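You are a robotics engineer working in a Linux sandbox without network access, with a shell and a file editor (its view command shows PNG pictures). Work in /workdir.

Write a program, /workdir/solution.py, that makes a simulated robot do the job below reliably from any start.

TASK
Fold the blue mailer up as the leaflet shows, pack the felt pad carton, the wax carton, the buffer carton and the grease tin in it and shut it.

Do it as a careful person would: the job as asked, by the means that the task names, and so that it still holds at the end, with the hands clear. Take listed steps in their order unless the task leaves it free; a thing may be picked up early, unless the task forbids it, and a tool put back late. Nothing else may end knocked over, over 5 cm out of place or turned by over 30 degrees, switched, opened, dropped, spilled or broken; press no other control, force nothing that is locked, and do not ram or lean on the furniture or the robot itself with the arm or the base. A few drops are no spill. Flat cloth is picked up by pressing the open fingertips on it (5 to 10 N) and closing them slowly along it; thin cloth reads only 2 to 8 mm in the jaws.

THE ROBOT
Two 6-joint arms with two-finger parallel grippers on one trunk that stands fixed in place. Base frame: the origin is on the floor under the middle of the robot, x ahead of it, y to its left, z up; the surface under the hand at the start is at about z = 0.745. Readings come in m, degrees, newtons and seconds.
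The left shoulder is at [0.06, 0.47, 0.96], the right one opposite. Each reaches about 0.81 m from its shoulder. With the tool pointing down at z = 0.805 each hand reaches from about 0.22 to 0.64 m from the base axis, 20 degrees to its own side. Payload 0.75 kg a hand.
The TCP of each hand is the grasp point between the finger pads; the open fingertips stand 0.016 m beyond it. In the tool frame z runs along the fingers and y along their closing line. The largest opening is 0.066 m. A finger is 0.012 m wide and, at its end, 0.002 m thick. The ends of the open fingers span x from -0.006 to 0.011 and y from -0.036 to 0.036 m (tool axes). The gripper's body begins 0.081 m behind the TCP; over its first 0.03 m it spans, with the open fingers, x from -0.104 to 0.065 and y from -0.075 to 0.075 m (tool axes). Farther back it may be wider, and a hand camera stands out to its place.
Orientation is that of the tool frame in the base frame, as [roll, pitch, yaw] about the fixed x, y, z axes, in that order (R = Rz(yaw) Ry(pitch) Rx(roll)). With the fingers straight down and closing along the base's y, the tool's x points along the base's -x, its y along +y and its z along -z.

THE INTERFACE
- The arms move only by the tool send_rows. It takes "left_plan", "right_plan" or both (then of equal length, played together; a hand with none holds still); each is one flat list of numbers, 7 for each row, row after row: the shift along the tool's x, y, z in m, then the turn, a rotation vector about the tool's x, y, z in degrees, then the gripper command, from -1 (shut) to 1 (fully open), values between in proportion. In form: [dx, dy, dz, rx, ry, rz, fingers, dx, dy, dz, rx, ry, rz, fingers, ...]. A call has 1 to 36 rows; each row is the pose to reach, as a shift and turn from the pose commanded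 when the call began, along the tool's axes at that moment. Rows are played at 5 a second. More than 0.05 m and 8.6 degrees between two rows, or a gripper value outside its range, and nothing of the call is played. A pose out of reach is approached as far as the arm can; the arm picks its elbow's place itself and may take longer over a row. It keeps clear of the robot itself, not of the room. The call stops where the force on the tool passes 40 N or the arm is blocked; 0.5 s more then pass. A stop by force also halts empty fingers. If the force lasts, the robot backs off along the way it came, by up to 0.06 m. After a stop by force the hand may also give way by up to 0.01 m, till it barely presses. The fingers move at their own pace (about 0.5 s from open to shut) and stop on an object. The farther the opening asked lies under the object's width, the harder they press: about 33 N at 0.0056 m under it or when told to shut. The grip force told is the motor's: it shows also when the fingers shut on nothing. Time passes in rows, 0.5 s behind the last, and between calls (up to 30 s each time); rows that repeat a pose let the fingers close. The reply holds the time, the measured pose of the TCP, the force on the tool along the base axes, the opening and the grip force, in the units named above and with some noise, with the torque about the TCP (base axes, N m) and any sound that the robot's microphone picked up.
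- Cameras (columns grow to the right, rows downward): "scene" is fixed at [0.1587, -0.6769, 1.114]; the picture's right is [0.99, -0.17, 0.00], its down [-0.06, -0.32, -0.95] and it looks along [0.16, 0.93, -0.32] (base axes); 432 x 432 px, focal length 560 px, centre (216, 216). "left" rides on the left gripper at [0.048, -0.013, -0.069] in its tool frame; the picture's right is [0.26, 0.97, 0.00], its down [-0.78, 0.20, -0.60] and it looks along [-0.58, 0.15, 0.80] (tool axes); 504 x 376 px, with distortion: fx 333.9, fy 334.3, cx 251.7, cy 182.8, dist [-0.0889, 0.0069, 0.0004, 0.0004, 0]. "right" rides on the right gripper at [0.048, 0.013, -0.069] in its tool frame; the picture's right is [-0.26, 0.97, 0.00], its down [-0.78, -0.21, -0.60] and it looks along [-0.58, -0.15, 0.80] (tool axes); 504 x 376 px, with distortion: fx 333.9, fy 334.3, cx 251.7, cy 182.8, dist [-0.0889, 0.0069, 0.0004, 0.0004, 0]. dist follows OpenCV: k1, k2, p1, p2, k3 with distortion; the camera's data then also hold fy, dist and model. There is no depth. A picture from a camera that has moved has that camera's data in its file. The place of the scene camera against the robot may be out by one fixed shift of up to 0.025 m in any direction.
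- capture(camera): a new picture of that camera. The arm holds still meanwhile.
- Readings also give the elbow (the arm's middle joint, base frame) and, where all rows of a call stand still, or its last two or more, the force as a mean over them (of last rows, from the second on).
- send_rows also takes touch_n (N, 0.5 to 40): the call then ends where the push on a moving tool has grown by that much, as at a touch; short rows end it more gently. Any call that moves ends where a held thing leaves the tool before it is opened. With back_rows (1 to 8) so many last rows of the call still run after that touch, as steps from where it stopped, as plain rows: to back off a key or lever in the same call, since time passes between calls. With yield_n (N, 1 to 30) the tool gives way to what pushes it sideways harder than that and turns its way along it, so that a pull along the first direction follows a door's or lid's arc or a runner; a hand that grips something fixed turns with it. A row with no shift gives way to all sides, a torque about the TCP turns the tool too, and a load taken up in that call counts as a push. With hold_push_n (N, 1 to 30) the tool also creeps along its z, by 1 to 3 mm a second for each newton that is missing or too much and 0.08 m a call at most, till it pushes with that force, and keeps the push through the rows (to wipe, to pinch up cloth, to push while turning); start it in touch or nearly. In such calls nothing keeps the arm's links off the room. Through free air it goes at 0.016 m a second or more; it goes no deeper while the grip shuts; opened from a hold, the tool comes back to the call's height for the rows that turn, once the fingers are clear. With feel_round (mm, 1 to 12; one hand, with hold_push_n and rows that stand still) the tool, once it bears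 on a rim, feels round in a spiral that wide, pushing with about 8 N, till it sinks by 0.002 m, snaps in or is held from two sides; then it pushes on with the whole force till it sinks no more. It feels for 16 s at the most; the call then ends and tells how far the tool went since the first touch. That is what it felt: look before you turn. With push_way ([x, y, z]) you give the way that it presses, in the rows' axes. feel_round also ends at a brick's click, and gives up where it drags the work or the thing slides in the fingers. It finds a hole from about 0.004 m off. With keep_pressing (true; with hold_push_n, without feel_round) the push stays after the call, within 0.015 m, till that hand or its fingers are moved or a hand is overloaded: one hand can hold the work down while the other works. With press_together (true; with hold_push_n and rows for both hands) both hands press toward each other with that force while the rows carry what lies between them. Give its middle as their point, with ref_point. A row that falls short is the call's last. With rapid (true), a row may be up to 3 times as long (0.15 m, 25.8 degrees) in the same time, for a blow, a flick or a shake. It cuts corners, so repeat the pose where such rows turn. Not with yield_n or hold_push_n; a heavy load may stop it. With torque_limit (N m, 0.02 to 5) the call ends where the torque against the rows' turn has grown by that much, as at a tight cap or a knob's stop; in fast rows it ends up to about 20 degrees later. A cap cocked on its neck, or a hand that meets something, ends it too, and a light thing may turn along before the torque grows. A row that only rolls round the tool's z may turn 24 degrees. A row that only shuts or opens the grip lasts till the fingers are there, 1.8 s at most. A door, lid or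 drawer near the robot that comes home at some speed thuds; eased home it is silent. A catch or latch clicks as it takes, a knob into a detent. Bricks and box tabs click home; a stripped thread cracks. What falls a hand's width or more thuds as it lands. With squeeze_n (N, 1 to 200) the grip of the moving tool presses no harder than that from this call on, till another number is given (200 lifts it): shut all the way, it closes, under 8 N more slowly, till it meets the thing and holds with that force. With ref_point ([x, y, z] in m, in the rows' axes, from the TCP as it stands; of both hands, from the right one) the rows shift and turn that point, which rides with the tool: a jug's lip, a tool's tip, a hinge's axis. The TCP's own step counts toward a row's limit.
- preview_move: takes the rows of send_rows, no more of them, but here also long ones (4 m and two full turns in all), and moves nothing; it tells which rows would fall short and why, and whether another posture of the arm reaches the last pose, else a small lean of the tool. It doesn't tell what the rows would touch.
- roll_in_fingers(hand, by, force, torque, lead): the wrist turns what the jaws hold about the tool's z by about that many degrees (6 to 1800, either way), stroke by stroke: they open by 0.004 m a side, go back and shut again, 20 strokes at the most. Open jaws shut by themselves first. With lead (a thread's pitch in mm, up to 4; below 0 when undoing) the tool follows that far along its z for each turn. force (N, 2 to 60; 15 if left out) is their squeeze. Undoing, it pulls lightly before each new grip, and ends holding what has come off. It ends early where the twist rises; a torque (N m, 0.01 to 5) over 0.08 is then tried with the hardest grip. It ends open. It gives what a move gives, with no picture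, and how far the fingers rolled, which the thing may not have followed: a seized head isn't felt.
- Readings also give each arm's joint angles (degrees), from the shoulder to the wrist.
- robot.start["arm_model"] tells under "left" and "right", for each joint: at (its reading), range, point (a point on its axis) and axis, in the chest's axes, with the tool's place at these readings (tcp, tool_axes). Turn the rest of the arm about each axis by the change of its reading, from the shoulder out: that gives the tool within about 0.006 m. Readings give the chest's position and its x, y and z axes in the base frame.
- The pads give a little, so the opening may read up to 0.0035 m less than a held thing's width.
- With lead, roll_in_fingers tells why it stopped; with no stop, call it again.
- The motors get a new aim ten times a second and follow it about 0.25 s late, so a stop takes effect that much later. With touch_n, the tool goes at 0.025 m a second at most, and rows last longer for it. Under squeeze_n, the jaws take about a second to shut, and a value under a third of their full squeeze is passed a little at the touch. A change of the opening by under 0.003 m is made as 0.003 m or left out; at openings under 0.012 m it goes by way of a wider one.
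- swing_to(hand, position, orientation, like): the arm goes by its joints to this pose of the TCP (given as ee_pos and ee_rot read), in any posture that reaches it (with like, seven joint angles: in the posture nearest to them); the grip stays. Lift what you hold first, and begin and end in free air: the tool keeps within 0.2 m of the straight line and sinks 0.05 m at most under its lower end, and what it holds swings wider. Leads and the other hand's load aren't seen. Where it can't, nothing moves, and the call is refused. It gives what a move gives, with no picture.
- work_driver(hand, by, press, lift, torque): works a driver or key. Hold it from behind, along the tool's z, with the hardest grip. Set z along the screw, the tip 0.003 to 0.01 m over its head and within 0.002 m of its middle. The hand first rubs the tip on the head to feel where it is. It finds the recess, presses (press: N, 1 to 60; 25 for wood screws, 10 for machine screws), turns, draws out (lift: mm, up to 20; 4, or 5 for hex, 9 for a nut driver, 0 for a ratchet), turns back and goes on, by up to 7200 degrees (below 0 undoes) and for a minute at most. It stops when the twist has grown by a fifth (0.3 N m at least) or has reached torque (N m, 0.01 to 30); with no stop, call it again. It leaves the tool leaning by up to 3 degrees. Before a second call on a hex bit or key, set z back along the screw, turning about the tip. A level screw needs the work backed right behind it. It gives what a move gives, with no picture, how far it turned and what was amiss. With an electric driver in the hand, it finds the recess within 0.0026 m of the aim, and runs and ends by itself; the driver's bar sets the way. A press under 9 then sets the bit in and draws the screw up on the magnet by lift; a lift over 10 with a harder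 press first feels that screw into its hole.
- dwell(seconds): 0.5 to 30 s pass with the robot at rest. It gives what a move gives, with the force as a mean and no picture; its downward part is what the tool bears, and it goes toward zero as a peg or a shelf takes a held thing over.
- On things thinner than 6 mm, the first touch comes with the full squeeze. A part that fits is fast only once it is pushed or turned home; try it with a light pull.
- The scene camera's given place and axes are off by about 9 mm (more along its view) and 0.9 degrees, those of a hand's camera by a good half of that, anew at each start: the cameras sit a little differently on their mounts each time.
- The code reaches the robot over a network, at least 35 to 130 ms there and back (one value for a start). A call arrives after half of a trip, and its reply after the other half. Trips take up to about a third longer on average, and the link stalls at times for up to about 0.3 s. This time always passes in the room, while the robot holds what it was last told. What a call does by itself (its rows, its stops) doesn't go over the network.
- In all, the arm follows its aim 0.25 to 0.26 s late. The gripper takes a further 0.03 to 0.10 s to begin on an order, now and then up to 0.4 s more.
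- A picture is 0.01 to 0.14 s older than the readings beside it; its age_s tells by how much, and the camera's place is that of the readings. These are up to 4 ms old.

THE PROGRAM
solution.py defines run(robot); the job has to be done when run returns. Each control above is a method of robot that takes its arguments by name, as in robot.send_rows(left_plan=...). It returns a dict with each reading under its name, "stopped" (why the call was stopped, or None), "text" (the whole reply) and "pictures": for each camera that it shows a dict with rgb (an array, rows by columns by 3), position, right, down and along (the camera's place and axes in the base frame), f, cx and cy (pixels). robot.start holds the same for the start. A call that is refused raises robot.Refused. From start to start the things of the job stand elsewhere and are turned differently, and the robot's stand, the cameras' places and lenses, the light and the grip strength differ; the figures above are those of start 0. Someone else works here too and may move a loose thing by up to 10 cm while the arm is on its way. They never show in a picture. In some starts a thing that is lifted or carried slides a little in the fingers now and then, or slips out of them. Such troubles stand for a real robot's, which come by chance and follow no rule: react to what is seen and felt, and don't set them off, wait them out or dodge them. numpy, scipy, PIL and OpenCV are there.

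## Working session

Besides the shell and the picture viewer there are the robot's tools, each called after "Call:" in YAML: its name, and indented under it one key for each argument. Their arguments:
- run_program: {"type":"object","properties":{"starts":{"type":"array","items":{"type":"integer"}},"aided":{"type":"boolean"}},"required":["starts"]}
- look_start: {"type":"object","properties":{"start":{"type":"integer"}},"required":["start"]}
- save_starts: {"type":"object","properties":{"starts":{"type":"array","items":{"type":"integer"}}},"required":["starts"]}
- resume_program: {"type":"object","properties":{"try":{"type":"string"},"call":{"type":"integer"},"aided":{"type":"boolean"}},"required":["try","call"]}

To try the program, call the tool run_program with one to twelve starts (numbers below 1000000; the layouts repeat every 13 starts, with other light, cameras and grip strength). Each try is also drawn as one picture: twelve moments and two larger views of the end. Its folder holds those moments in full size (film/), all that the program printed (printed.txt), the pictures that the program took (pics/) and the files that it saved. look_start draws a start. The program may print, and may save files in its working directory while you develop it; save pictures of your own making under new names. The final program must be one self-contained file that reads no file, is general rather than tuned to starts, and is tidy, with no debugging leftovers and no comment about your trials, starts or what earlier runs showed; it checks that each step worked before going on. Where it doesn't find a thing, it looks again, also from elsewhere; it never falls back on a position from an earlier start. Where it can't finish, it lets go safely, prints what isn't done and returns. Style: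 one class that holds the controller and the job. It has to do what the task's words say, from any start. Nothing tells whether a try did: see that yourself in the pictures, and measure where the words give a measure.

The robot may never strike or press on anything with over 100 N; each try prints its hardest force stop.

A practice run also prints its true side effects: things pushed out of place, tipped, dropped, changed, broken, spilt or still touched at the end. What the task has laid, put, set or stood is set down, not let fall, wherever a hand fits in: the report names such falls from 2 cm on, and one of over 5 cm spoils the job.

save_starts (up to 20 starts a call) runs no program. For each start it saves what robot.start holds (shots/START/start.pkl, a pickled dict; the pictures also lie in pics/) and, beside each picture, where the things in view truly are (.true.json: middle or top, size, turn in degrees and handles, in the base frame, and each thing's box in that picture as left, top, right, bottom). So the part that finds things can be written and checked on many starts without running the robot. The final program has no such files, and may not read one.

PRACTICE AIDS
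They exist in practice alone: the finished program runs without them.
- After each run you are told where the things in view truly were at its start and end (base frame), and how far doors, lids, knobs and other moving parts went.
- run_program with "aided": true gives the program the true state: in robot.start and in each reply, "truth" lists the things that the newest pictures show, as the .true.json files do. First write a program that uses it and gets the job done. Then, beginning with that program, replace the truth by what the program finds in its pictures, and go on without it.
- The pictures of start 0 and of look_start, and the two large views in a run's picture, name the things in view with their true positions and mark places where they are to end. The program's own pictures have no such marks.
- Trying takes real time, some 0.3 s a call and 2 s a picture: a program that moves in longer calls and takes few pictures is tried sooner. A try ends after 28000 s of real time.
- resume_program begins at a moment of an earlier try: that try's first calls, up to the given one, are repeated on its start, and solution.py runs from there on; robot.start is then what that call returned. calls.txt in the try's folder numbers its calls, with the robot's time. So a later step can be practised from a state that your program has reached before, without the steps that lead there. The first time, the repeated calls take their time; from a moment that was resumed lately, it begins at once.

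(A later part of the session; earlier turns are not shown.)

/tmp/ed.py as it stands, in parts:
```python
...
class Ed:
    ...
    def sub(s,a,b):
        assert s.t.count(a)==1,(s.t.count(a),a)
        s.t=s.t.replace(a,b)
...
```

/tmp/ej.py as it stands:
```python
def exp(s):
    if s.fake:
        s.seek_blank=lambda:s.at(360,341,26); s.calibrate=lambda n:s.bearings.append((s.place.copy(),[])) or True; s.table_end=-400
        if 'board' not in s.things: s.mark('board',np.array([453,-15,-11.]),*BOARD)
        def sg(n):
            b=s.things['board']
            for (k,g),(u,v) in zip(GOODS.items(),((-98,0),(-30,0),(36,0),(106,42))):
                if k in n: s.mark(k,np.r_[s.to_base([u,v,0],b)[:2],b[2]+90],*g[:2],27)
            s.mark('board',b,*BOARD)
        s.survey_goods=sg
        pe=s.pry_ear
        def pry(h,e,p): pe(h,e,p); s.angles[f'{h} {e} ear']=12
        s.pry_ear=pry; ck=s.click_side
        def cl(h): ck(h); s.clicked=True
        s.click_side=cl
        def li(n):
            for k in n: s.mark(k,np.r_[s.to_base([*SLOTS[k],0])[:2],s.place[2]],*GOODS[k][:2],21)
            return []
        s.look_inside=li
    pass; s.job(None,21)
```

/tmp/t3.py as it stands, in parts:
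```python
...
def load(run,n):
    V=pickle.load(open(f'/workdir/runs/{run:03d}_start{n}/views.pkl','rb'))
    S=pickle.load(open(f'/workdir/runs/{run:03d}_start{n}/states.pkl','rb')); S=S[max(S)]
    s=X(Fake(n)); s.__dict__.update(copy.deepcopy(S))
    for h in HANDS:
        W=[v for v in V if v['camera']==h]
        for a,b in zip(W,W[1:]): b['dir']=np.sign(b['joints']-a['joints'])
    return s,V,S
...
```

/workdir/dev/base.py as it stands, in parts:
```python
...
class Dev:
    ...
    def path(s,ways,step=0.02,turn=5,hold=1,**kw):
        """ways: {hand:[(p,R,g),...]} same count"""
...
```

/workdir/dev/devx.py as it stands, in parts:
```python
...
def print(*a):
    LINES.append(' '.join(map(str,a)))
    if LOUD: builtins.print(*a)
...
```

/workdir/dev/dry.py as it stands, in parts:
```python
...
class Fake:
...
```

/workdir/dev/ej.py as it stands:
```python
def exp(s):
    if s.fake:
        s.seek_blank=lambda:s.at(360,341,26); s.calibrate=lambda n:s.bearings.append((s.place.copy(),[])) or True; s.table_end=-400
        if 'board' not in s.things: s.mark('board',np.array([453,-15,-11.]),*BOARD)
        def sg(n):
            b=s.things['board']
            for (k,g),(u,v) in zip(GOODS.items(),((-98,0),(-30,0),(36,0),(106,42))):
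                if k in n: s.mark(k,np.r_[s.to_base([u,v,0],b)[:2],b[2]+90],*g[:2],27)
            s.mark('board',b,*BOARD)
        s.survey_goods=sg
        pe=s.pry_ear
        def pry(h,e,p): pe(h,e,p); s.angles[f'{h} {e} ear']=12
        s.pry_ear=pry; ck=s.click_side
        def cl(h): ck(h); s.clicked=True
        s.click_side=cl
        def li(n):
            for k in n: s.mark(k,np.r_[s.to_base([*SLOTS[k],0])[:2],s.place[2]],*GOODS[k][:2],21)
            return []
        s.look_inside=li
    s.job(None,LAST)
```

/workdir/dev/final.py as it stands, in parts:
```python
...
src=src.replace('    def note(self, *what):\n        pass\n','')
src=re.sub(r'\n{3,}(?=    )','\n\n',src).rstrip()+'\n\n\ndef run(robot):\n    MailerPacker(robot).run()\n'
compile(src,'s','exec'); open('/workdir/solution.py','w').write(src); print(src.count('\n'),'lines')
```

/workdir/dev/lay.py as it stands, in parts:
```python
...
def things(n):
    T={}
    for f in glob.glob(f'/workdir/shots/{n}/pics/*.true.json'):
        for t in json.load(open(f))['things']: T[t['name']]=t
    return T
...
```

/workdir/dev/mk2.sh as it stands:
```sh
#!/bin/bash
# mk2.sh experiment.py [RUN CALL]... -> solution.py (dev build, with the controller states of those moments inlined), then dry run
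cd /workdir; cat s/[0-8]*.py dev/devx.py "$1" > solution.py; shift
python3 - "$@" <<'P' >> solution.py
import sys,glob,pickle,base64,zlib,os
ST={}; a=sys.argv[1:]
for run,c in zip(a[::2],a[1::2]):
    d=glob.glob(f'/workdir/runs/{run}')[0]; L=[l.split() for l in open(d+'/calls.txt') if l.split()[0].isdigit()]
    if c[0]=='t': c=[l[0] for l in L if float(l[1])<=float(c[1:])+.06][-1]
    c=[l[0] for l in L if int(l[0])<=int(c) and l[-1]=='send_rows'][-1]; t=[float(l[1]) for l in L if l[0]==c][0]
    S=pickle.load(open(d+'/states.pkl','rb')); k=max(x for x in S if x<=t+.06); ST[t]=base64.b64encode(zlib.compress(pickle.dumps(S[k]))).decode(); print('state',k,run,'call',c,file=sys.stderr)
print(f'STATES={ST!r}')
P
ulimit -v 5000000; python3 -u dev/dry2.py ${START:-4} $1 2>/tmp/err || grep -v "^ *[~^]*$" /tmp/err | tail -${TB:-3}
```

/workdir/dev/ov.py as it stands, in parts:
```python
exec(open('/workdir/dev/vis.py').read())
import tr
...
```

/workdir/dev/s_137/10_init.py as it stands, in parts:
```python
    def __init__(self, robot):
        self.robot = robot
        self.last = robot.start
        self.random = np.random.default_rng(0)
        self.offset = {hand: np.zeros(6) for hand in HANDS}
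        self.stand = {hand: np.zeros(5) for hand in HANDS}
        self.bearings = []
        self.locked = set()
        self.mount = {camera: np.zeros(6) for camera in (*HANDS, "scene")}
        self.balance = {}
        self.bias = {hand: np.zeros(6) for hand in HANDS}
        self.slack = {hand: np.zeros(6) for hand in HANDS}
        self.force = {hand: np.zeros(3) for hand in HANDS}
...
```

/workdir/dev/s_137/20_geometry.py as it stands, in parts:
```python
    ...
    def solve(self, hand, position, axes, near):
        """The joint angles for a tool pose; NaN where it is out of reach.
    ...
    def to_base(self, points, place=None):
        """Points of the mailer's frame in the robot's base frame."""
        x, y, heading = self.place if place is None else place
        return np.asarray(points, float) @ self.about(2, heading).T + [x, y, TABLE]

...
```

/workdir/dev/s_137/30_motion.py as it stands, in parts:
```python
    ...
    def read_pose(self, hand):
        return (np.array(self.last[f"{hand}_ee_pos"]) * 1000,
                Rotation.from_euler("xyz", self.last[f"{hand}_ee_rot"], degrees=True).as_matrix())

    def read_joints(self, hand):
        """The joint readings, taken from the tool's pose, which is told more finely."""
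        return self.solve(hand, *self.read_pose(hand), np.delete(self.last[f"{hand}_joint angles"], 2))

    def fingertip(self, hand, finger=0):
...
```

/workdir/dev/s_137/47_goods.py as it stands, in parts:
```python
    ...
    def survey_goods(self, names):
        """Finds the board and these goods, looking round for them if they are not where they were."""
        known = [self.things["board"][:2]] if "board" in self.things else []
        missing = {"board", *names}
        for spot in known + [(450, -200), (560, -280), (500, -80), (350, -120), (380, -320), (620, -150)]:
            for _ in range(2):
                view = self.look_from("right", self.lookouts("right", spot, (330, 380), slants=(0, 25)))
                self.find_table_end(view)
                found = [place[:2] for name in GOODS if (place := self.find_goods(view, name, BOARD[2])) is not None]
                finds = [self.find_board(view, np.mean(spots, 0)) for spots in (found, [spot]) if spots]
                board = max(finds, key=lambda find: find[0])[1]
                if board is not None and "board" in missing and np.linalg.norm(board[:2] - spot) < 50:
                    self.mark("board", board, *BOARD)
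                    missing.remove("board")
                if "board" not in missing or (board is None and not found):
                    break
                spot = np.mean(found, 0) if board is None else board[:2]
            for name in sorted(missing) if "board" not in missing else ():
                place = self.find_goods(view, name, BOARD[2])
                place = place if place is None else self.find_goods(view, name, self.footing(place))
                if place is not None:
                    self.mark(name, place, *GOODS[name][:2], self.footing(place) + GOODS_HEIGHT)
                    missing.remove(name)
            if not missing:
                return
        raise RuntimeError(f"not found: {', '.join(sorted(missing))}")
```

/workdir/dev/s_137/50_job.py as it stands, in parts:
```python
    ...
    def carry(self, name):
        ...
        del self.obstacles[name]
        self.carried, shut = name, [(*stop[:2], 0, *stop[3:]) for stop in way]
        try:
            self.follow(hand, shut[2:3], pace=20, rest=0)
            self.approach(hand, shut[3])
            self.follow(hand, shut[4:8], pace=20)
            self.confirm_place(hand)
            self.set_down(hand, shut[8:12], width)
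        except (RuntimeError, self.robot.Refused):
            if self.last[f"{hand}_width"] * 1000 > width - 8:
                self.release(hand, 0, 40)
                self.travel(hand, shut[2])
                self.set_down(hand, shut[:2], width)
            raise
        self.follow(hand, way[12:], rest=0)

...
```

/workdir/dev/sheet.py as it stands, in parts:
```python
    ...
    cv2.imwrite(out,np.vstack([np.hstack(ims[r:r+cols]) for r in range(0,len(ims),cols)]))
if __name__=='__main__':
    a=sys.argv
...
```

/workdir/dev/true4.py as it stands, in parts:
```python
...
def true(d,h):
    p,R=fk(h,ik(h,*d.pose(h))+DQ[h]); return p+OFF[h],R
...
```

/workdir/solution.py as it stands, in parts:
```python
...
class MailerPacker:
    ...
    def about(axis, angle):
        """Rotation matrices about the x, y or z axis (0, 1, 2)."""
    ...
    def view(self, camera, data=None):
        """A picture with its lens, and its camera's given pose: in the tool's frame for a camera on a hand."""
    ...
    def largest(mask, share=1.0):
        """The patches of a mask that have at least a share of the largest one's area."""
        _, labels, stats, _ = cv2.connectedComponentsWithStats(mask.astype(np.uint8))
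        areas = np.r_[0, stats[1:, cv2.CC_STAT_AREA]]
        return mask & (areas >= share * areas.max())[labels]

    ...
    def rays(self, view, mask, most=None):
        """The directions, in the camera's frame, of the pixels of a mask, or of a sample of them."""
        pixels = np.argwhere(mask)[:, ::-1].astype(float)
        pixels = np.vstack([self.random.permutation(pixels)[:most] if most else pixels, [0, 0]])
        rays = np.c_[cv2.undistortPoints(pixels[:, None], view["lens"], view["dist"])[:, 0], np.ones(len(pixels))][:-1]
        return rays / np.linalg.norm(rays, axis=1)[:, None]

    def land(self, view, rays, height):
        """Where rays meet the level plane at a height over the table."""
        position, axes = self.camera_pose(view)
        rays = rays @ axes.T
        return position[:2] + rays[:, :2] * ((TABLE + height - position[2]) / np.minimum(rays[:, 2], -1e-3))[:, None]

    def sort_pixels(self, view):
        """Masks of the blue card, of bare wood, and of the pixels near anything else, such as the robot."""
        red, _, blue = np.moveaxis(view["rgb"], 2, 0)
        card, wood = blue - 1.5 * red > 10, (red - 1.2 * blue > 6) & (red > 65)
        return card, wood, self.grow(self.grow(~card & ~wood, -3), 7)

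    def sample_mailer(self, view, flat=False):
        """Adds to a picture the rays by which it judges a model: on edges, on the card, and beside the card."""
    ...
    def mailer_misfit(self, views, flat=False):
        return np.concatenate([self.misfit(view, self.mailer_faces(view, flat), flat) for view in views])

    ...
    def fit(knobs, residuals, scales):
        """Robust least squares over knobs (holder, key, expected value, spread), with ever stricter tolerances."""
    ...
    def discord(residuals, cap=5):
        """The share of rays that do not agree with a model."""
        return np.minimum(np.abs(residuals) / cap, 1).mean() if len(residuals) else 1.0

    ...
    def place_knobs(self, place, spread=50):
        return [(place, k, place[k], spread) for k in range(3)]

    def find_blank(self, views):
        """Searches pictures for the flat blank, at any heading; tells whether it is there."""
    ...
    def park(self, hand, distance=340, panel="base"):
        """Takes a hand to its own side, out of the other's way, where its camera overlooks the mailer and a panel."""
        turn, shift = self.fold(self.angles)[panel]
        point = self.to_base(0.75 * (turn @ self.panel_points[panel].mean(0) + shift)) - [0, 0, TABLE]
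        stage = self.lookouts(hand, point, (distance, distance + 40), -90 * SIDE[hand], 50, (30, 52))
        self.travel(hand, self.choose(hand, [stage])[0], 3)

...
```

View /tmp/a.png

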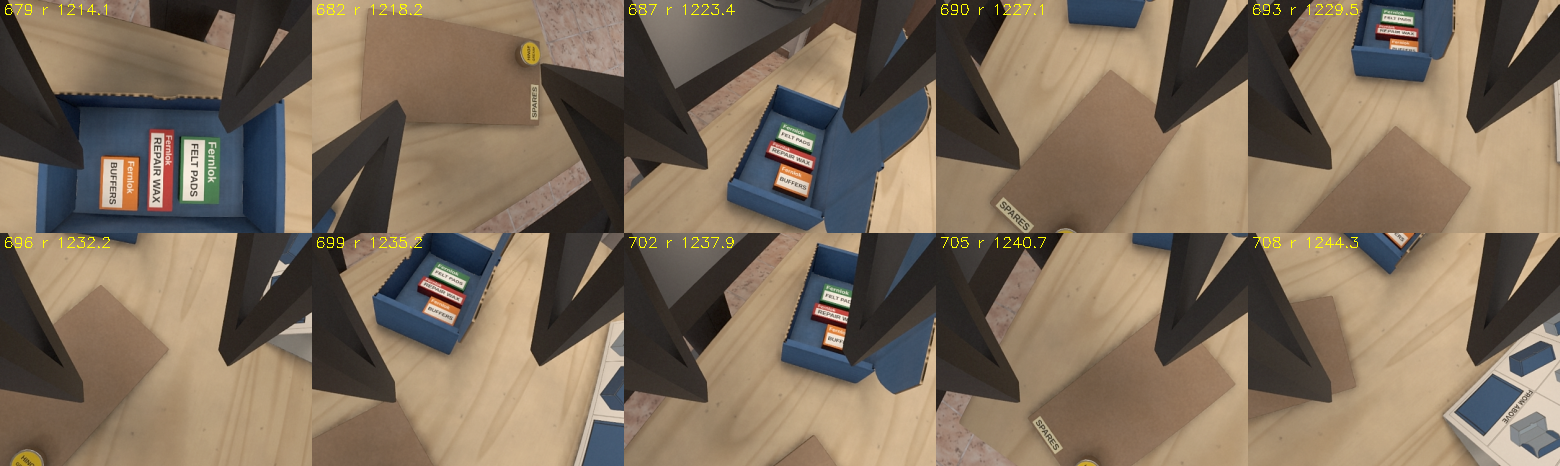

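```bash
cd /workdir; grep -n swing runs/138_start136/calls.txt | head -20; grep -n "def pin_base" -A26 s/50_job.py;  grep -n "def pry_ear" -A50 s/50_job.py
```

```text
119:119 214.3 s swing_to
139:139 263.8 s swing_to
157:157 316.0 s swing_to
167:167 326.9 s swing_to
190:190 355.2 s swing_to
191:191 356.0 s swing_to
192:192 356.8 s swing_to
195:195 360.4 s swing_to
196:196 361.1 s swing_to
199:199 364.9 s swing_to
228:228 403.7 s swing_to
251:251 453.1 s swing_to
325:325 559.3 s swing_to
368:368 632.4 s swing_to
417:417 737.8 s swing_to
425:425 759.9 s swing_to
565:565 992.0 s swing_to
574:574 1022.8 s swing_to
602:602 1075.8 s swing_to
631:631 1134.3 s swing_to
24:    def pin_base(self, hand, wall):
25-        """Presses the base on the table near its middle, clear of a wall that is to come up."""
26-        spots = [(u, SIDE[hand] * v, CARD) for u in (-12, 0, 12) for v in (-20, 5, 30, 55)]
27-        turns = self.leaning(-65 * SIDE[hand], 35, (25, 61))
28-        points, turns = np.repeat(spots, len(turns), 0), np.tile(turns, (len(spots), 1, 1))
29-        stages = [self.stage(points + [0, 0, up], turns, push=DOWN, back=back) for up, back in ((30, 50), (8, 0))]
30-        stages += [self.stage(points, turns, push=DOWN, force=21 * DOWN, angles={wall: angle}) for angle in (65, 100)]
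31-        stages[-1]["cost"] += (((points - [0, -20 * SIDE[hand], CARD]) / [8, 20, 1]) ** 2).sum(1)
32-        way = self.choose(hand, stages, rigid=True)
33-        self.approach(hand, way[0])
34-        self.follow(hand, way[1:2], pace=20)
35-        self.follow(hand, way[2:3], pace=5, rest=2)
36-        self.show(hand, 'pinned')
37-
38-    def clamp(self, hand, press=16):
39-        """Grips the front wall from above and presses it down, which holds the mailer and keeps that wall upright."""
40-        turns = self.forking(0, [0], range(-60, 61, 10))
41-        turns = turns[SIDE[hand] * turns[:, 1, 2] < -0.3]
42-        points = np.repeat([[-63, SIDE[hand] * v, 48] for v in (25, 40, 55)], len(turns), 0)
43-        turns = np.tile(turns, (3, 1, 1))
44-        stages = [self.stage(points - [out, 0, 0], turns, opening, back=back, touch=["front wall"])
45-                  for out, opening, back in ((6, OPEN, 60), (6, OPEN, 0), (0, 36, 0))]
46-        across = SIDE[hand] * (points[:, 1, None] + turns[:, 1] @ (self.hand_points[0] - [2, 0, 16]).T)
47-        stages[-1]["cost"] += (np.maximum(15 - across.min(1), 0) / 8) ** 2 + (points[:, 1] / 25) ** 2
48-        way = self.choose(hand, stages, rigid=True)
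49-        self.approach(hand, way[0])
50-        self.follow(hand, way[1:])
134:    def pry_ear(self, hand, end, push):
135-        """Presses a fingertip against the edge of a flat ear and lifts it by friction, so that a finger fits under."""
136-        sign, u = SIDE[hand], 90 if end == "back" else -90
137-        outward, turns = np.array([0, sign, 0.0]), self.forking(-90 * sign, [7], range(-20, 21, 10))
138-
139-        def stages(floor):
140-            stops = [(162.5, 40, 0, 0), (162.5, 6, 0, 0), (162.5, -2, 0, -2), (157, floor, push, -1)]
141-            stops += [(100 + 57 * np.cos(angle), floor + 57 * np.sin(angle), push, 2) for angle in np.radians(range(7, 36, 7))]
142-            return [self.stage(np.array([u, sign * v, z]), turns, OPEN, outward, force=[0, 0, up] - inward * outward)
143-                    for v, z, inward, up in stops + [(168, 42, 0, 0), (168, 70, 0, 0)]]
144-
145-        floor = self.touch_table(hand, self.choose(hand, stages(0), rigid=True), outward)
146-        way = self.choose(hand, stages(floor), onward=True, rigid=True)
147-        self.follow(hand, way[3:4], pace=3, rest=2)
148-        self.show(hand, 'floor %.1f' % floor)
149-        self.follow(hand, way[4:-2], rest=0)
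150-        self.show(hand, 'pried')
151-        self.follow(hand, way[-2:], rest=0)
152-
153-    def astride(self, name, slants):
154-        """The tool turns, on the flat blank, that have a panel between the fingers and point at its hinge aslant."""
155-        fingers = self.about(2, np.array(slants)) @ -np.array([*PANELS[name][2], 0])
156-        return np.array([np.c_[np.cross([0, 0, up], along), [0, 0, up], along] for along in fingers for up in (1, -1)])
157-
158-    def fold_wall(self, hand, end, far=156):
159-        """Pinches a raised ear at its root, and swings the wall by it far past square, so that it stays upright."""
160-        sign, ahead = SIDE[hand], 1 if end == "back" else -1
161-        wall, ear, start = f"{end} wall", f"{hand} {end} ear", self.angles[f"{end} wall"]
162-        slants = -sign * ahead * np.array([10, 20, 30, 40])
163-
164-        def held(angle, opening=0, back=0, force=(0, 0, 0)):
165-            angles = {wall: angle, ear: np.interp(angle, [0, 70, 110, 156], [51, 12, -4, -36])}
166-            turn, shift = self.fold({**self.angles, **angles})[ear]
167-            return self.stage(turn @ [ahead * 111, sign * 105, CARD / 2] + shift, turn @ self.astride(ear, slants), opening,
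168-                              back=back, force=force, angles=angles, touch=[wall, ear, "lid", f"{hand} wing"])
169-
170-        stages = []
171-        for v, up, share in ((185, 40, 0), (170, 4, 0), (145, 4, 0), (118, 6, 1)):
172-            point, push = self.underside(wall, ahead * 102, sign * v, {})
173-            turn = self.fold({**self.angles, ear: np.interp(start, [0, 70], [40, 12])})[ear][0]
174-            stages.append(self.stage(point + push * (up - min(0.7 * start, 25)), turn @ self.astride(ear, share * slants),
175-                                     OPEN, -push, touch=[wall, ear] if stages else ()))
176-        stages.append(held(start, 14))
177-        for angle in (*np.linspace(start, 100, 7)[1:], *np.linspace(100, far, 5)[1:]):
178-            push = self.underside(wall, 0, 0, {wall: angle})[1]
179-            stages.append(held(angle, force=push * min(1 + angle / 30, 4) + DOWN * np.interp(angle, [60, 100, 156], [0, 8, 11])))
180-        stages += [held(angle, force=5 * DOWN) for angle in (130, 110, 88)] + [held(88, 36, back) for back in (0, 45, 90)]
181-        way = self.choose(hand, stages, rigid=True)
182-        self.travel(hand, way[0])
183-        self.follow(hand, way[1:2])
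184-        self.settle(hand)
```

```bash
cd /workdir; sed -n 165,205p runs/138_start136/calls.txt | tr '\n' ';'; python3 dev/tp.py 138_start136 310 410 slr 5 0.62
```

```text
165 323.0 s capture;166 325.7 s send_rows;167 326.9 s swing_to;168 328.7 s send_rows;169 330.0 s send_rows;170 331.0 s send_rows;171 332.0 s send_rows;172 332.9 s send_rows;173 333.9 s send_rows;174 335.2 s send_rows;175 336.8 s send_rows;176 338.4 s send_rows;177 339.9 s send_rows;178 342.3 s send_rows;179 342.4 s capture;180 342.5 s capture;181 345.1 s send_rows;182 346.4 s send_rows;183 347.4 s send_rows;184 348.3 s send_rows;185 349.4 s send_rows;186 350.4 s send_rows;187 351.9 s send_rows;188 353.3 s send_rows;189 354.5 s send_rows;190 355.2 s swing_to;191 356.0 s swing_to;192 356.8 s swing_to;193 358.0 s send_rows;194 359.5 s send_rows;195 360.4 s swing_to;196 361.1 s swing_to;197 362.5 s send_rows;198 364.1 s send_rows;199 364.9 s swing_to;200 366.9 s send_rows;201 369.6 s send_rows;202 369.7 s capture;203 369.8 s capture;204 369.9 s capture;205 375.1 s send_rows;15
```

View /tmp/a.png

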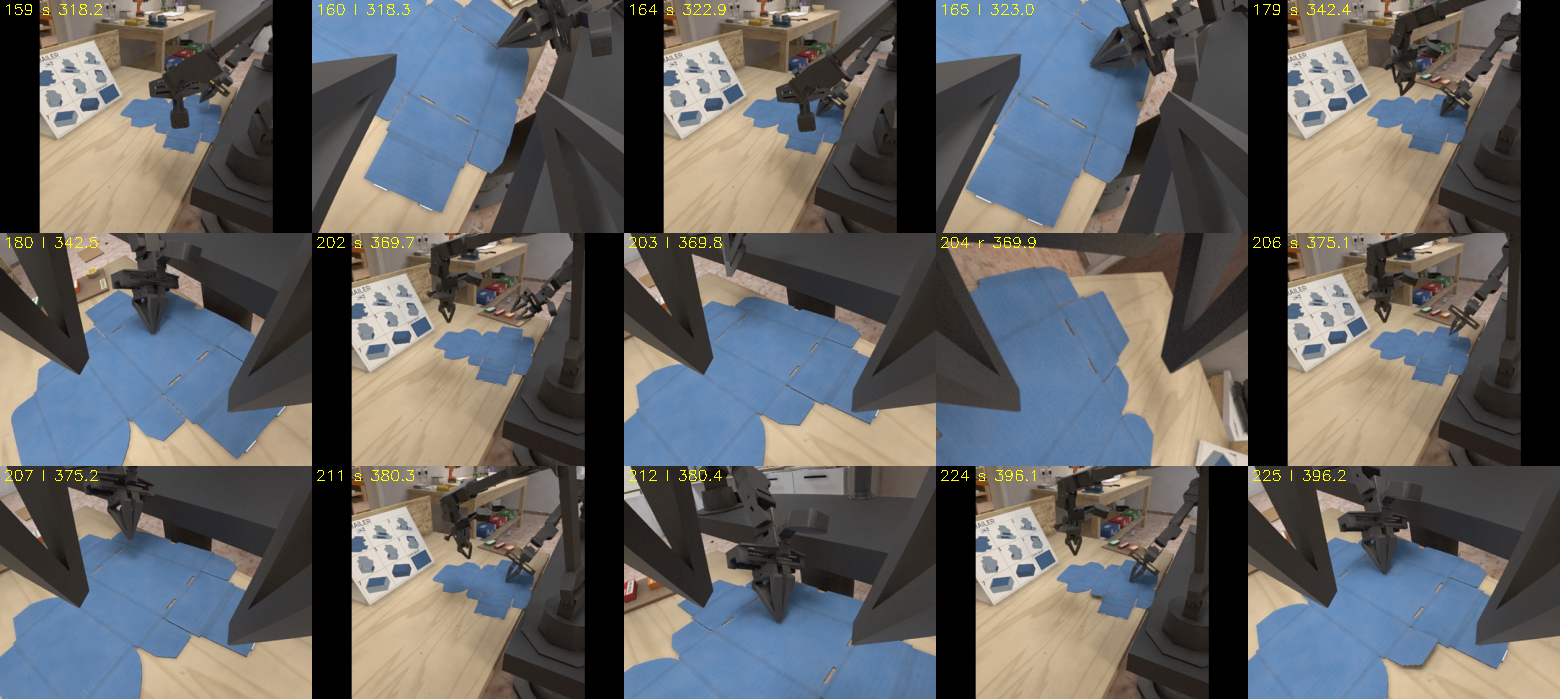

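```bash
cd /workdir; grep -n "Refused" s/*.py dev/devx.py; python3 - <<'E'
import sys; sys.path.insert(0,'dev')
from ed import Ed
with Ed('s/30_motion.py') as e:
    e.sub('''        """The joint readings, taken from the tool's pose, which is told more finely."""
        return self.solve(hand, *self.read_pose(hand), np.delete(self.last[f"{hand}_joint angles"], 2))
''','''        """The joint readings, taken from the tool's pose, which is told more finely, unless the arm is stretched out."""
        told = np.delete(self.last[f"{hand}_joint angles"], 2)
        joints = self.solve(hand, *self.read_pose(hand), told)
        return told if np.isnan(joints).any() else joints
''')
with Ed('s/47_goods.py') as e:
    e.sub('''        known = [self.things["board"][:2]] if "board" in self.things else []
''','''        along = [(0, 0, 0), (-110, 0, 0), (110, 0, 0)]
        known = list(self.to_base(along, self.things["board"])[:, :2]) if "board" in self.things else []
''')
with Ed('s/10_init.py') as e:
    e.sub('''        self.last = robot.start
''','''        self.last = robot.start
        self.troubles = (RuntimeError, ValueError, cv2.error, robot.Refused)
''')
E
sed -i 's/except (RuntimeError, self.robot.Refused)/except self.troubles/' s/*.py; grep -n "except" s/*.py; grep -n "def park" -A16 s/*.py; grep -n "def find_blank" -A32 s/45_vision.py;  sed -n 236,262p s/45_vision.py
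```

```text
s/30_motion.py:73:        except self.robot.Refused:
s/50_job.py:517:        except (RuntimeError, self.robot.Refused):
s/60_steps.py:27:            except (RuntimeError, self.robot.Refused) as trouble:
s/60_steps.py:321:        except (RuntimeError, self.robot.Refused) as trouble:
s/60_steps.py:345:            except (RuntimeError, self.robot.Refused) as trouble:
s/30_motion.py:75:        except self.robot.Refused:
s/50_job.py:517:        except self.troubles:
s/60_steps.py:27:            except self.troubles as trouble:
s/60_steps.py:321:        except self.troubles as trouble:
s/60_steps.py:345:            except self.troubles as trouble:
s/45_vision.py:262:    def park(self, hand, distance=340, panel="base"):
s/45_vision.py-263-        """Takes a hand to its own side, out of the other's way, where its camera overlooks the mailer and a panel."""
s/45_vision.py-264-        turn, shift = self.fold(self.angles)[panel]
s/45_vision.py-265-        point = self.to_base(0.75 * (turn @ self.panel_points[panel].mean(0) + shift)) - [0, 0, TABLE]
s/45_vision.py-266-        stage = self.lookouts(hand, point, (distance, distance + 40), -90 * SIDE[hand], 50, (30, 52))
s/45_vision.py-267-        self.travel(hand, self.choose(hand, [stage])[0], 3)
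s/45_vision.py-268-
s/45_vision.py-269-    def survey(self, *hinges):
s/45_vision.py-270-        """Finds how the mailer stands, with all cameras.
s/45_vision.py-271-
s/45_vision.py-272-        If it is not made out, it looks again from farther off, and allows for a box's lid having been bent.
s/45_vision.py-273-        """
s/45_vision.py-274-        for distance, tolerated in ((340, 0.22), (400, 0.27), (460, 0.33)):
s/45_vision.py-275-            free = [hand for hand in HANDS if hand != self.holder]
s/45_vision.py-276-            for hand in free:
s/45_vision.py-277-                self.park(hand, distance, *hinges[-1:])
s/45_vision.py-278-            views = [self.sample_mailer(self.view(camera)) for camera in ("scene", *free)]
148:    def find_blank(self, views):
149-        """Searches pictures for the flat blank, at any heading; tells whether it is there."""
150-        best, middle = (1.0, self.place), np.vstack(list(self.panel_points.values())).mean(0)
151-        for view in views:
152-            spots = self.land(view, self.rays(view, self.largest(self.sort_pixels(view)[0]), 500), CARD)
153-            for heading in range(-180, 180, 30) if len(spots) else ():
154-                self.place = np.r_[np.median(spots, 0) - (self.about(2, heading) @ middle)[:2], heading]
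155-                self.fit(self.place_knobs(self.place, 200), lambda: self.mailer_misfit([view], True), (60, 40, 30, 20, 12, 8))
156-                best = min(best, (self.discord(self.mailer_misfit(views, True), 25), self.place), key=lambda pair: pair[0])
157-        self.place = best[1]
158-        return best[0] < 0.5
159-
160-    def observe(self, views, hinges=()):
161-        """Fits the mailer's place and angles to pictures, where the hinges named may be anywhere; returns the discord.
162-
163-        An ear is easily hidden, so it is not looked for inside the mailer before it has been swept in.
164-        """
165-        place, angles, outcomes = self.place, self.angles, []
166-        hinges = [name for name in hinges if name not in self.locked]
167-
168-        def residuals():
169-            return self.mailer_misfit(views)
170-
171-        def trial(name, angle):
172-            self.angles[name] = angle
173-            return self.discord(residuals(), 10) + abs(angle - angles[name]) / 20000
174-
175-        def discord_at(spot, pictures):
176-            self.place = spot
177-            return self.discord(self.mailer_misfit(pictures), 8)
178-
179-        def search(pictures, strides):
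180-            for stride in strides:
            joints = self.random.permutation(joints)[:800]
            joints = joints[np.minimum(*self.room(hand, joints, OPEN, self.surroundings(hand))[:2]) > 60]
            chosen = [view["joints"] for view in earlier if view["camera"] == hand] + [self.joints[hand]]
            for _ in range(count):
                apart = np.linalg.norm((joints[:, None] - chosen) * [2, 2, 2, 0.7, 1, 0.7], axis=-1).min(1)
                chosen.append(joints[apart.argmax()])
            chosen = chosen[-count:]
            while chosen:
                nearest = np.argmin([np.abs(each - self.joints[hand]).max() + 200 * (each[4] * self.joints[hand][4] < 0)
                                     for each in chosen])
                self.travel(hand, (None, None, OPEN, None, chosen.pop(nearest)), 3)
                take(hand)
                own = [view for view in earlier + views if view["camera"] == hand]
                self.fit(self.camera_knobs(hand), lambda: self.mailer_misfit(own, True), (40, 20, 10, 4))
            self.park(hand, 400)
            take("scene")
            knobs = [knob for spot, _ in [*self.bearings, (place, views)] for knob in self.place_knobs(spot)]
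            knobs += [knob for camera in self.mount for knob in self.camera_knobs(camera)]
            self.fit(knobs, lambda: self.mailer_misfit(earlier + views, True), (30, 15, 8, 4, 2, 1.5, 1, 1))
        self.place = place.copy()
        self.note_bearings(earlier + views)
        if max(self.discord(self.mailer_misfit([view], True)) for view in views) > 0.25:
            return False
        self.bearings.append((place, views))
        return True

    def park(self, hand, distance=340, panel="base"):
```

```bash
cd /workdir; nproc; cat dev/final.py; cat dev/j.sh; python3 dev/final.py; cat > /tmp/st.py <<'E'
import sys,glob,json,os,time,runpy,numpy as np
os.environ['OMP_NUM_THREADS']='1'
sys.path.insert(0,'/workdir/dev')
from multiprocessing import Pool
def one(n):
    sys.argv=sys.argv[:1]
    import dry2
    G=runpy.run_path('/workdir/solution.py'); f=dry2.Fake(n); s=G['MailerPacker'](f); f.owner=s
    ok=s.find_blank([s.sample_mailer(s.view(c),True) for c in ('left','scene')])
    T=json.load(open(f'/workdir/shots/{n}/pics/000_scene.true.json'))
    out=f'{n} {ok} {np.round(s.place)}'
    try:
        for h in ('left','right'):
            s.park(h,400)
        out+=' parked'
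    except Exception as e: out+=' EXC '+repr(e)
    return out
if __name__=='__main__':
    N=sorted(int(p.split('/')[-2]) for p in glob.glob('/workdir/shots/*/start.pkl')); N=[n for n in N if n>=140]+[6,8]
    with Pool(4) as p:
        for o in p.imap(one,N): print(o,flush=True)
E
OMP_NUM_THREADS=1 timeout 500 python3 /tmp/st.py
```

```text
2
import glob,re
src=''.join(open(f).read() for f in sorted(glob.glob('/workdir/s/[0-8]*.py')))
src=re.sub(r'(?m)^ *self\.(show|note\w*)\(.*\)\n','',src)
src=src.replace('    def note(self, *what):\n        pass\n','')
src=re.sub(r'\n{3,}(?=    )','\n\n',src).rstrip()+'\n\n\ndef run(robot):\n    MailerPacker(robot).run()\n'
compile(src,'s','exec'); open('/workdir/solution.py','w').write(src); print(src.count('\n'),'lines')
#!/bin/bash
# j.sh LAST [RUN [CALL]] : job build up to step LAST; PRE = python lines run before the job; NODRY skips the dry run
cd /workdir; (sed "s/    s.job(None,LAST)/    ${PRE:-pass}; s.job(${FIRST:-None},$1)/" dev/ej.py) > /tmp/ej.py; dev/mk2.sh /tmp/ej.py "${@:2}" > /tmp/o.txt; tail -${N:-1} /tmp/o.txt | cut -c1-190
1814 lines
140 True [305. 118.  18.] parked
200 True [390. 341.  -7.] parked
201 True [369. 332.  23.] parked
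202 True [347. 239.   7.] parked
203 True [293.  90.  18.] parked
204 True [271. 259. -11.] parked
205 True [449. 154. 155.] parked
206 True [358. 161.  20.] parked
207 True [452. 281.  20.] parked
208 True [330. 307.   4.] parked
209 True [402. 173.  17.] parked
210 True [341. 238.  15.] parked
211 True [370. 255. -11.] parked
212 True [361. 126.   5.] parked
213 True [387. 333.  -5.] parked
214 True [365. 341.  23.] parked
215 True [344. 226.   5.] parked
216 True [298.  90.  18.] parked
217 True [257. 253. -12.] parked
218 True [309. 126.  18.] parked
219 True [357. 170.  21.] parked
6 True [366. 334.  24.] parked
8 True [296.  86.  17.] parked
```

```bash
cd /workdir; python3 - <<'E'
import cv2,numpy as np
a=cv2.imread('shots/205/pics/000_scene.png');b=cv2.imread('shots/205/pics/000_left.png');c=cv2.imread('shots/205/pics/000_right.png')
cv2.imwrite('/tmp/a.png',np.hstack([a,np.pad(b,((0,56),(0,0),(0,0))),np.pad(c,((0,56),(0,0),(0,0)))]))
E
sed -n 1,147p s/45_vision.py
```

```text
    # ---- seeing ----

    def view(self, camera, data=None):
        """A picture with its lens, and its camera's given pose: in the tool's frame for a camera on a hand."""
        data = data or self.robot.capture(camera=camera)["pictures"][camera]
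        position, axes = np.array(data["position"]) * 1000, np.c_[data["right"], data["down"], data["along"]]
        if camera in HANDS:
            origin, frame = self.read_pose(camera)
            position, axes = (position - origin) @ frame, frame.T @ axes
        rgb = cv2.GaussianBlur(data["rgb"].astype("f"), (0, 0), 1.0)
        if camera not in self.balance:
            self.find_balance(camera, rgb)
        return dict(camera=camera, pose=(position, axes), joints=self.read_joints(camera) if camera in HANDS else None,
                    rgb=rgb * self.balance.get(camera, np.float32(1)), dist=np.array(data.get("dist", [0.0] * 5)),
                    lens=np.array([[data["f"], 0, data["cx"]], [0, data.get("fy", data["f"]), data["cy"]], [0, 0, 1]]))

    @staticmethod
    def grow(mask, by):
        """A mask widened by so many pixels, or narrowed where that is below 0."""
        disc = cv2.getStructuringElement(cv2.MORPH_ELLIPSE, (2 * abs(by) + 1,) * 2)
        return (cv2.dilate if by > 0 else cv2.erode)(mask.astype(np.uint8), disc) > 0

    @staticmethod
    def largest(mask, share=1.0):
        """The patches of a mask that have at least a share of the largest one's area."""
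        _, labels, stats, _ = cv2.connectedComponentsWithStats(mask.astype(np.uint8))
        areas = np.r_[0, stats[1:, cv2.CC_STAT_AREA]]
        return mask & (areas >= share * areas.max())[labels]

    def find_balance(self, camera, rgb):
        """Finds a camera's white balance from the table round the blank, if the picture shows enough of it."""
        bright, coolness = rgb.max(2) > 70, np.log((rgb[..., 2] + 4) / (rgb[..., 0] + 4))
        wood = np.percentile(coolness[bright], 15)
        blank = self.largest(bright & (coolness > wood + 0.95))
        table = self.grow(blank, 20) & ~self.grow(blank, 5) & bright & (coolness < wood + 0.3)
        if blank.sum() > 2500 and table.sum() > 800:
            colour = np.median(rgb[table], 0)
            self.balance[camera] = (TABLE_TINT * colour[1] / colour).astype("f")

    def camera_pose(self, view):
        position, axes = view["pose"]
        error = self.mount[view["camera"]]
        position, axes = position + error[:3], axes @ Rotation.from_rotvec(error[3:], degrees=True).as_matrix()
        if view["joints"] is None:
            return position, axes
        origin, frame = self.pose_of(view["camera"], view["joints"])
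        return origin + frame @ position, frame @ axes

    def rays(self, view, mask, most=None):
        """The directions, in the camera's frame, of the pixels of a mask, or of a sample of them."""
        pixels = np.argwhere(mask)[:, ::-1].astype(float)
        pixels = np.vstack([self.random.permutation(pixels)[:most] if most else pixels, [0, 0]])
        rays = np.c_[cv2.undistortPoints(pixels[:, None], view["lens"], view["dist"])[:, 0], np.ones(len(pixels))][:-1]
        return rays / np.linalg.norm(rays, axis=1)[:, None]

    def land(self, view, rays, height):
        """Where rays meet the level plane at a height over the table."""
        position, axes = self.camera_pose(view)
        rays = rays @ axes.T
        return position[:2] + rays[:, :2] * ((TABLE + height - position[2]) / np.minimum(rays[:, 2], -1e-3))[:, None]

    def sort_pixels(self, view):
        """Masks of the blue card, of bare wood, and of the pixels near anything else, such as the robot."""
        red, _, blue = np.moveaxis(view["rgb"], 2, 0)
        card, wood = blue - 1.5 * red > 10, (red - 1.2 * blue > 6) & (red > 65)
        return card, wood, self.grow(self.grow(~card & ~wood, -3), 7)

    def sample_mailer(self, view, flat=False):
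        """Adds to a picture the rays by which it judges a model: on edges, on the card, and beside the card."""
        card, wood, foreign = self.sort_pixels(view)
        card = self.largest(card, 0.25)
        red, _, blue = np.moveaxis(view["rgb"], 2, 0)
        layers = np.dstack([(blue - red) / 2 + 128, 0 * red if flat else 70 * np.log(blue / 8 + 1)])
        edges = cv2.Canny(layers.clip(0, 255).astype(np.uint8), 20, 40, L2gradient=True) > 0
        edges &= self.grow(card, 3) & ~foreign & (self.grow(self.grow(wood, -5), 9) | (not flat))
        edges[:3] = edges[-3:] = edges[:, :3] = edges[:, -3:] = False
        beside = self.grow(self.grow(wood, -4) & self.grow(card, 45), 2)
        view["rays"] = [self.rays(view, mask, most) for mask, most in ((edges, 600), (self.grow(card, -2), 300), (beside, 300))]
        return view

    def mailer_faces(self, view, flat=False):
        """The corners, in the base frame, of that face of each panel which is turned to a camera."""
        if flat:
            return [self.to_base(np.c_[outline, [CARD] * len(outline)], view.get("place"))
                    for outline in [*self.outlines.values(), *STRIPS]]
        eye, faces = self.to_mailer(self.camera_pose(view)[0]), []
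        for name, (turn, shift) in self.fold(self.angles).items():
            height = CARD * ((eye - shift) @ turn[:, 2] > CARD / 2)
            faces.append(self.outlines[name] @ turn[:, :2].T + height * turn[:, 2] + shift)
        return np.split(self.to_base(np.vstack(faces)), np.cumsum([len(face) for face in faces])[:-1])

    def misfit(self, view, faces, solid=False):
        """By how many pixels each of a picture's rays is at odds with convex faces; if solid, with their outline."""
        position, axes = self.camera_pose(view)
        corners = (np.vstack(faces) - position) @ axes
        counts = np.array([len(face) for face in faces])
        first = np.cumsum(counts) - counts
        following = np.arange(len(corners)) + 1
        following[first + counts - 1] = first
        normals = np.cross(corners[first + 1] - corners[first], corners[first + 2] - corners[first])
        heights = (normals * corners[first]).sum(1)
        sides = np.cross(corners[following], corners) * np.repeat(np.sign(heights), counts)[:, None]
        sides *= view["lens"][0, 0] / np.linalg.norm(sides, axis=1)[:, None]
        edge, inside, outside = (np.maximum.reduceat(sides @ rays.T, first) for rays in view["rays"])
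        if solid:
            edge = edge.min(0)
        else:
            depth = np.abs(heights[:, None] / (normals @ view["rays"][0].T + 1e-9))
            cover = np.where(edge < -1.5, depth, np.inf).min(0)
            edge = np.where(depth < cover + 8, np.abs(edge), 99).min(0)
        return np.r_[edge, np.maximum(inside.min(0), 0), np.maximum(-outside.min(0), 0)]

    def mailer_misfit(self, views, flat=False):
        return np.concatenate([self.misfit(view, self.mailer_faces(view, flat), flat) for view in views])

    @staticmethod
    def fit(knobs, residuals, scales):
        """Robust least squares over knobs (holder, key, expected value, spread), with ever stricter tolerances."""
        expected, spread = np.array([knob[2:] for knob in knobs], float).T
        for scale in scales:
            base, slopes = residuals(), []
            for holder, key, _, _ in knobs:
                holder[key] += 0.01
                slopes.append((residuals() - base) / 0.01)
                holder[key] -= 0.01
            slopes = np.where(np.abs(slopes) < 30, slopes, 0)
            weighted = slopes / (1 + (base / scale) ** 2) ** 2 / (4 + scale ** 2)
            away = np.array([holder[key] for holder, key, _, _ in knobs]) - expected
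            steps = np.linalg.solve(weighted @ slopes.T + np.diag(spread ** -2), -weighted @ base - away / spread ** 2)
            for (holder, key, _, _), step in zip(knobs, steps):
                holder[key] += step

    @staticmethod
    def discord(residuals, cap=5):
        """The share of rays that do not agree with a model."""
        return np.minimum(np.abs(residuals) / cap, 1).mean() if len(residuals) else 1.0

    def camera_knobs(self, camera):
        if camera == "scene":
            return [(self.mount[camera], k, 0, 15 if k < 3 else 1) for k in range(6)]
        return [(holder[camera], k, 0, spread) for holder, spreads in (
            (self.mount, (6, 5, 7, 0.5, 0.5, 0.5)), (self.offset, (2, 1, 1, 4, 3, 4)), (self.stand, (1.5, 1.5, 1.5, 0.5, 0.5)))
            for k, spread in enumerate(spreads)]

    def place_knobs(self, place, spread=50):
        return [(place, k, place[k], spread) for k in range(3)]
```

View /tmp/a.png

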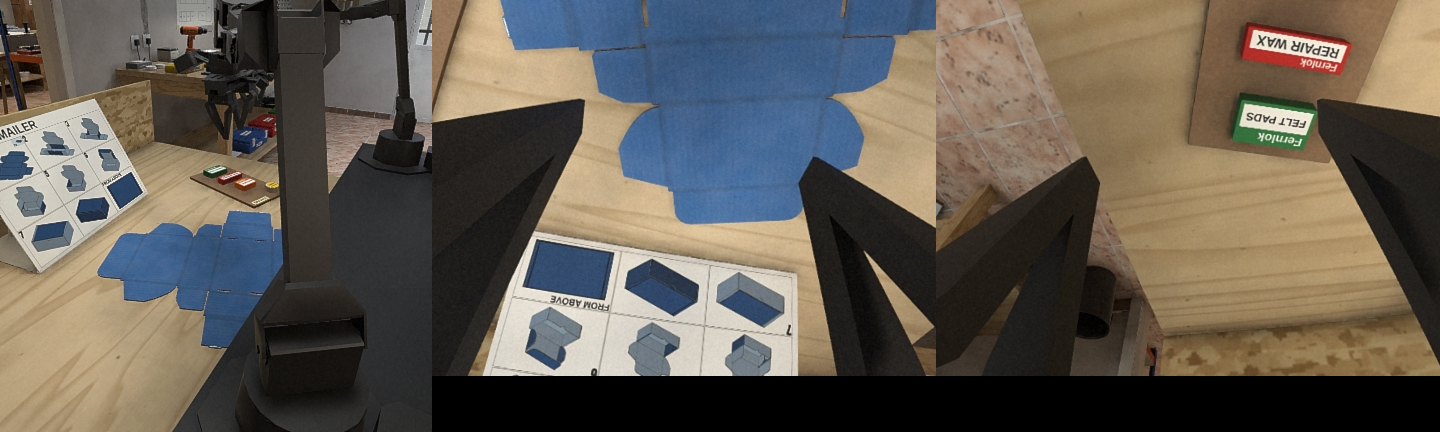

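```bash
cd /workdir; cat > /tmp/st2.py <<'E'
import sys,glob,json,os,time,runpy,numpy as np
sys.path.insert(0,'/workdir/dev')
from multiprocessing import Pool
def one(n):
    sys.argv=sys.argv[:1]
    import dry2
    G=runpy.run_path('/workdir/solution.py'); f=dry2.Fake(n); s=G['MailerPacker'](f); f.owner=s
    views=[s.sample_mailer(s.view(c),True) for c in ('left','scene')]
    middle=np.vstack(list(s.panel_points.values())).mean(0); C=[]
    t=time.time()
    for view in views:
        spots = s.land(view, s.rays(view, s.largest(s.sort_pixels(view)[0]), 500), 3.)
        for heading in range(-180, 180, 30) if len(spots) else ():
            s.place = np.r_[np.median(spots, 0) - (s.about(2, heading) @ middle)[:2], heading]
            s.fit(s.place_knobs(s.place, 200), lambda: s.mailer_misfit([view], True), (60, 40, 30, 20, 12, 8))
            p=s.place.copy(); old=s.discord(s.mailer_misfit(views, True), 25); own=[]
            for v in views:
                s.place=p.copy()
                s.fit([(s.place,k,p[k],sp) for k,sp in enumerate((25,25,6))], lambda: s.mailer_misfit([v], True), (40,20,12,8))
                own.append(s.mailer_misfit([v], True))
            C.append((old,s.discord(np.concatenate(own),10),p))
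    o=f'{n} {time.time()-t:.0f}s'
    for k in (0,1):
        b=min(C,key=lambda c:c[k]); r=min([c for c in C if abs((c[2][2]-b[2][2]+180)%360-180)>25],key=lambda c:c[k])
        o+=f' | {b[k]:.2f} {np.round(b[2])} next {r[k]:.2f} {r[2][2]:.0f}'
    return o
if __name__=='__main__':
    N=[int(a) for a in sys.argv[1:]] or sorted(int(p.split('/')[-2]) for p in glob.glob('/workdir/shots/*/start.pkl'))
    with Pool(2) as p:
        for o in p.imap(one,N): print(o,flush=True)
E
OMP_NUM_THREADS=1 timeout 560 python3 /tmp/st2.py
```

```text
0 1s | 0.08 [279. 327.  -6.] next 0.17 -141 | 0.08 [279. 327.  -6.] next 0.25 -124
1 1s | 0.08 [423. 164.  16.] next 0.17 -116 | 0.06 [423. 166.  15.] next 0.30 -116
2 1s | 0.06 [341. 236.  15.] next 0.14 -117 | 0.06 [297. 222.  18.] next 0.22 -120
3 1s | 0.14 [362. 250.  -8.] next 0.19 -126 | 0.07 [362. 250.  -8.] next 0.30 -144
4 1s | 0.06 [379. 128.   9.] next 0.17 129 | 0.06 [379. 128.   9.] next 0.28 -119
5 1s | 0.07 [387. 333.  -7.] next 0.19 113 | 0.13 [375. 334.  -6.] next 0.34 113
6 1s | 0.08 [366. 334.  24.] next 0.17 151 | 0.06 [366. 334.  24.] next 0.29 -117
7 1s | 0.04 [348. 235.   6.] next 0.12 -118 | 0.04 [332. 246.   5.] next 0.23 -122
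8 1s | 0.09 [296.  86.  17.] next 0.13 -122 | 0.10 [296.  86.  17.] next 0.28 -122
9 1s | 0.10 [275. 256.  -8.] next 0.13 126 | 0.08 [275. 256.  -8.] next 0.25 126
10 1s | 0.14 [317. 140.  10.] next 0.19 -115 | 0.12 [298.  75.  22.] next 0.28 152
11 1s | 0.07 [355. 161.  20.] next 0.16 143 | 0.07 [355. 161.  20.] next 0.30 131
12 1s | 0.12 [458. 284.  20.] next 0.18 149 | 0.10 [420. 294.  25.] next 0.29 -112
13 1s | 0.13 [312. 287.  -6.] next 0.15 -142 | 0.23 [312. 287.  -6.] next 0.30 -142
14 1s | 0.14 [401. 167.  20.] next 0.22 -93 | 0.12 [401. 167.  20.] next 0.33 -117
15 1s | 0.06 [348. 232.  16.] next 0.15 -99 | 0.06 [307. 221.  18.] next 0.27 147
16 1s | 0.09 [356. 250.  -7.] next 0.15 -128 | 0.06 [392. 251. -16.] next 0.27 114
17 1s | 0.10 [365. 122.   5.] next 0.14 -133 | 0.15 [365. 122.   5.] next 0.24 117
18 1s | 0.10 [390. 333.  -7.] next 0.19 -148 | 0.09 [390. 333.  -7.] next 0.30 -143
19 1s | 0.17 [380. 386.  26.] next 0.18 159 | 0.30 [380. 386.  26.] next 0.34 54
20 1s | 0.07 [345. 238.   7.] next 0.17 127 | 0.09 [345. 238.   7.] next 0.31 -122
21 1s | 0.09 [298.  85.  20.] next 0.18 -120 | 0.06 [298.  85.  20.] next 0.29 -100
22 1s | 0.12 [248. 271. -12.] next 0.16 101 | 0.03 [259. 295. -18.] next 0.28 101
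23 1s | 0.05 [306. 127.  18.] next 0.13 149 | 0.10 [306. 127.  18.] next 0.25 -118
24 1s | 0.15 [381. 156.  26.] next 0.19 -117 | 0.24 [381. 156.  26.] next 0.32 134
25 1s | 0.16 [421. 294.  22.] next 0.19 -96 | 0.12 [421. 294.  22.] next 0.31 -114
26 1s | 0.16 [319. 285.  -7.] next 0.20 126 | 0.19 [319. 285.  -7.] next 0.25 126
27 1s | 0.07 [409. 179.  17.] next 0.19 146 | 0.14 [409. 179.  17.] next 0.32 -116
28 1s | 0.17 [485. 244. 150.] next 0.18 7 | 0.17 [334. 287.  10.] next 0.30 150
29 1s | 0.08 [361. 258. -10.] next 0.16 -129 | 0.07 [361. 258. -10.] next 0.29 -129
30 1s | 0.09 [393. 133.   6.] next 0.14 -119 | 0.11 [393. 133.   6.] next 0.27 119
31 1s | 0.10 [400. 333.  -5.] next 0.18 139 | 0.14 [400. 333.  -5.] next 0.33 139
32 1s | 0.05 [363. 326.  24.] next 0.14 152 | 0.07 [363. 326.  24.] next 0.27 152
140 1s | 0.04 [305. 118.  18.] next 0.13 -100 | 0.04 [305. 118.  18.] next 0.23 -120
200 1s | 0.07 [390. 341.  -7.] next 0.19 115 | 0.08 [390. 341.  -7.] next 0.32 94
201 1s | 0.05 [369. 332.  23.] next 0.15 152 | 0.07 [381. 337.  26.] next 0.30 152
202 1s | 0.06 [347. 239.   7.] next 0.17 150 | 0.09 [347. 239.   7.] next 0.31 150
203 1s | 0.15 [293.  90.  18.] next 0.20 -118 | 0.15 [286.  86.  12.] next 0.31 -118
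204 1s | 0.09 [271. 259. -11.] next 0.16 106 | 0.03 [272. 274. -17.] next 0.27 -146
205 1s | 0.18 [449. 154. 155.] next 0.18 23 | 0.07 [304.  81.  23.] next 0.29 155
206 1s | 0.08 [358. 161.  20.] next 0.15 148 | 0.10 [358. 161.  20.] next 0.28 136
207 1s | 0.11 [452. 281.  20.] next 0.18 151 | 0.08 [421. 301.  23.] next 0.31 -114
208 1s | 0.15 [330. 307.   4.] next 0.16 -145 | 0.26 [330. 307.   4.] next 0.27 -146
209 1s | 0.06 [402. 173.  17.] next 0.18 -118 | 0.05 [377. 175.  14.] next 0.33 130
210 1s | 0.07 [341. 238.  15.] next 0.15 146 | 0.12 [341. 238.  15.] next 0.22 -114
211 1s | 0.04 [370. 255. -11.] next 0.15 -131 | 0.04 [370. 255. -11.] next 0.30 -131
212 1s | 0.13 [361. 126.   5.] next 0.18 -97 | 0.15 [361. 126.   5.] next 0.30 124
213 1s | 0.07 [387. 333.  -5.] next 0.19 -124 | 0.09 [387. 333.  -5.] next 0.35 -144
214 1s | 0.04 [365. 341.  23.] next 0.15 149 | 0.04 [374. 345.  28.] next 0.31 149
215 1s | 0.03 [344. 226.   5.] next 0.17 -117 | 0.06 [344. 226.   5.] next 0.30 -121
216 1s | 0.08 [298.  90.  18.] next 0.15 -113 | 0.07 [298.  90.  18.] next 0.30 152
217 1s | 0.03 [257. 253. -12.] next 0.14 126 | 0.06 [249. 250. -17.] next 0.28 126
218 1s | 0.04 [309. 126.  18.] next 0.15 148 | 0.06 [285. 132.  21.] next 0.24 -118
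219 1s | 0.12 [357. 170.  21.] next 0.19 145 | 0.15 [357. 170.  21.] next 0.32 -97
```

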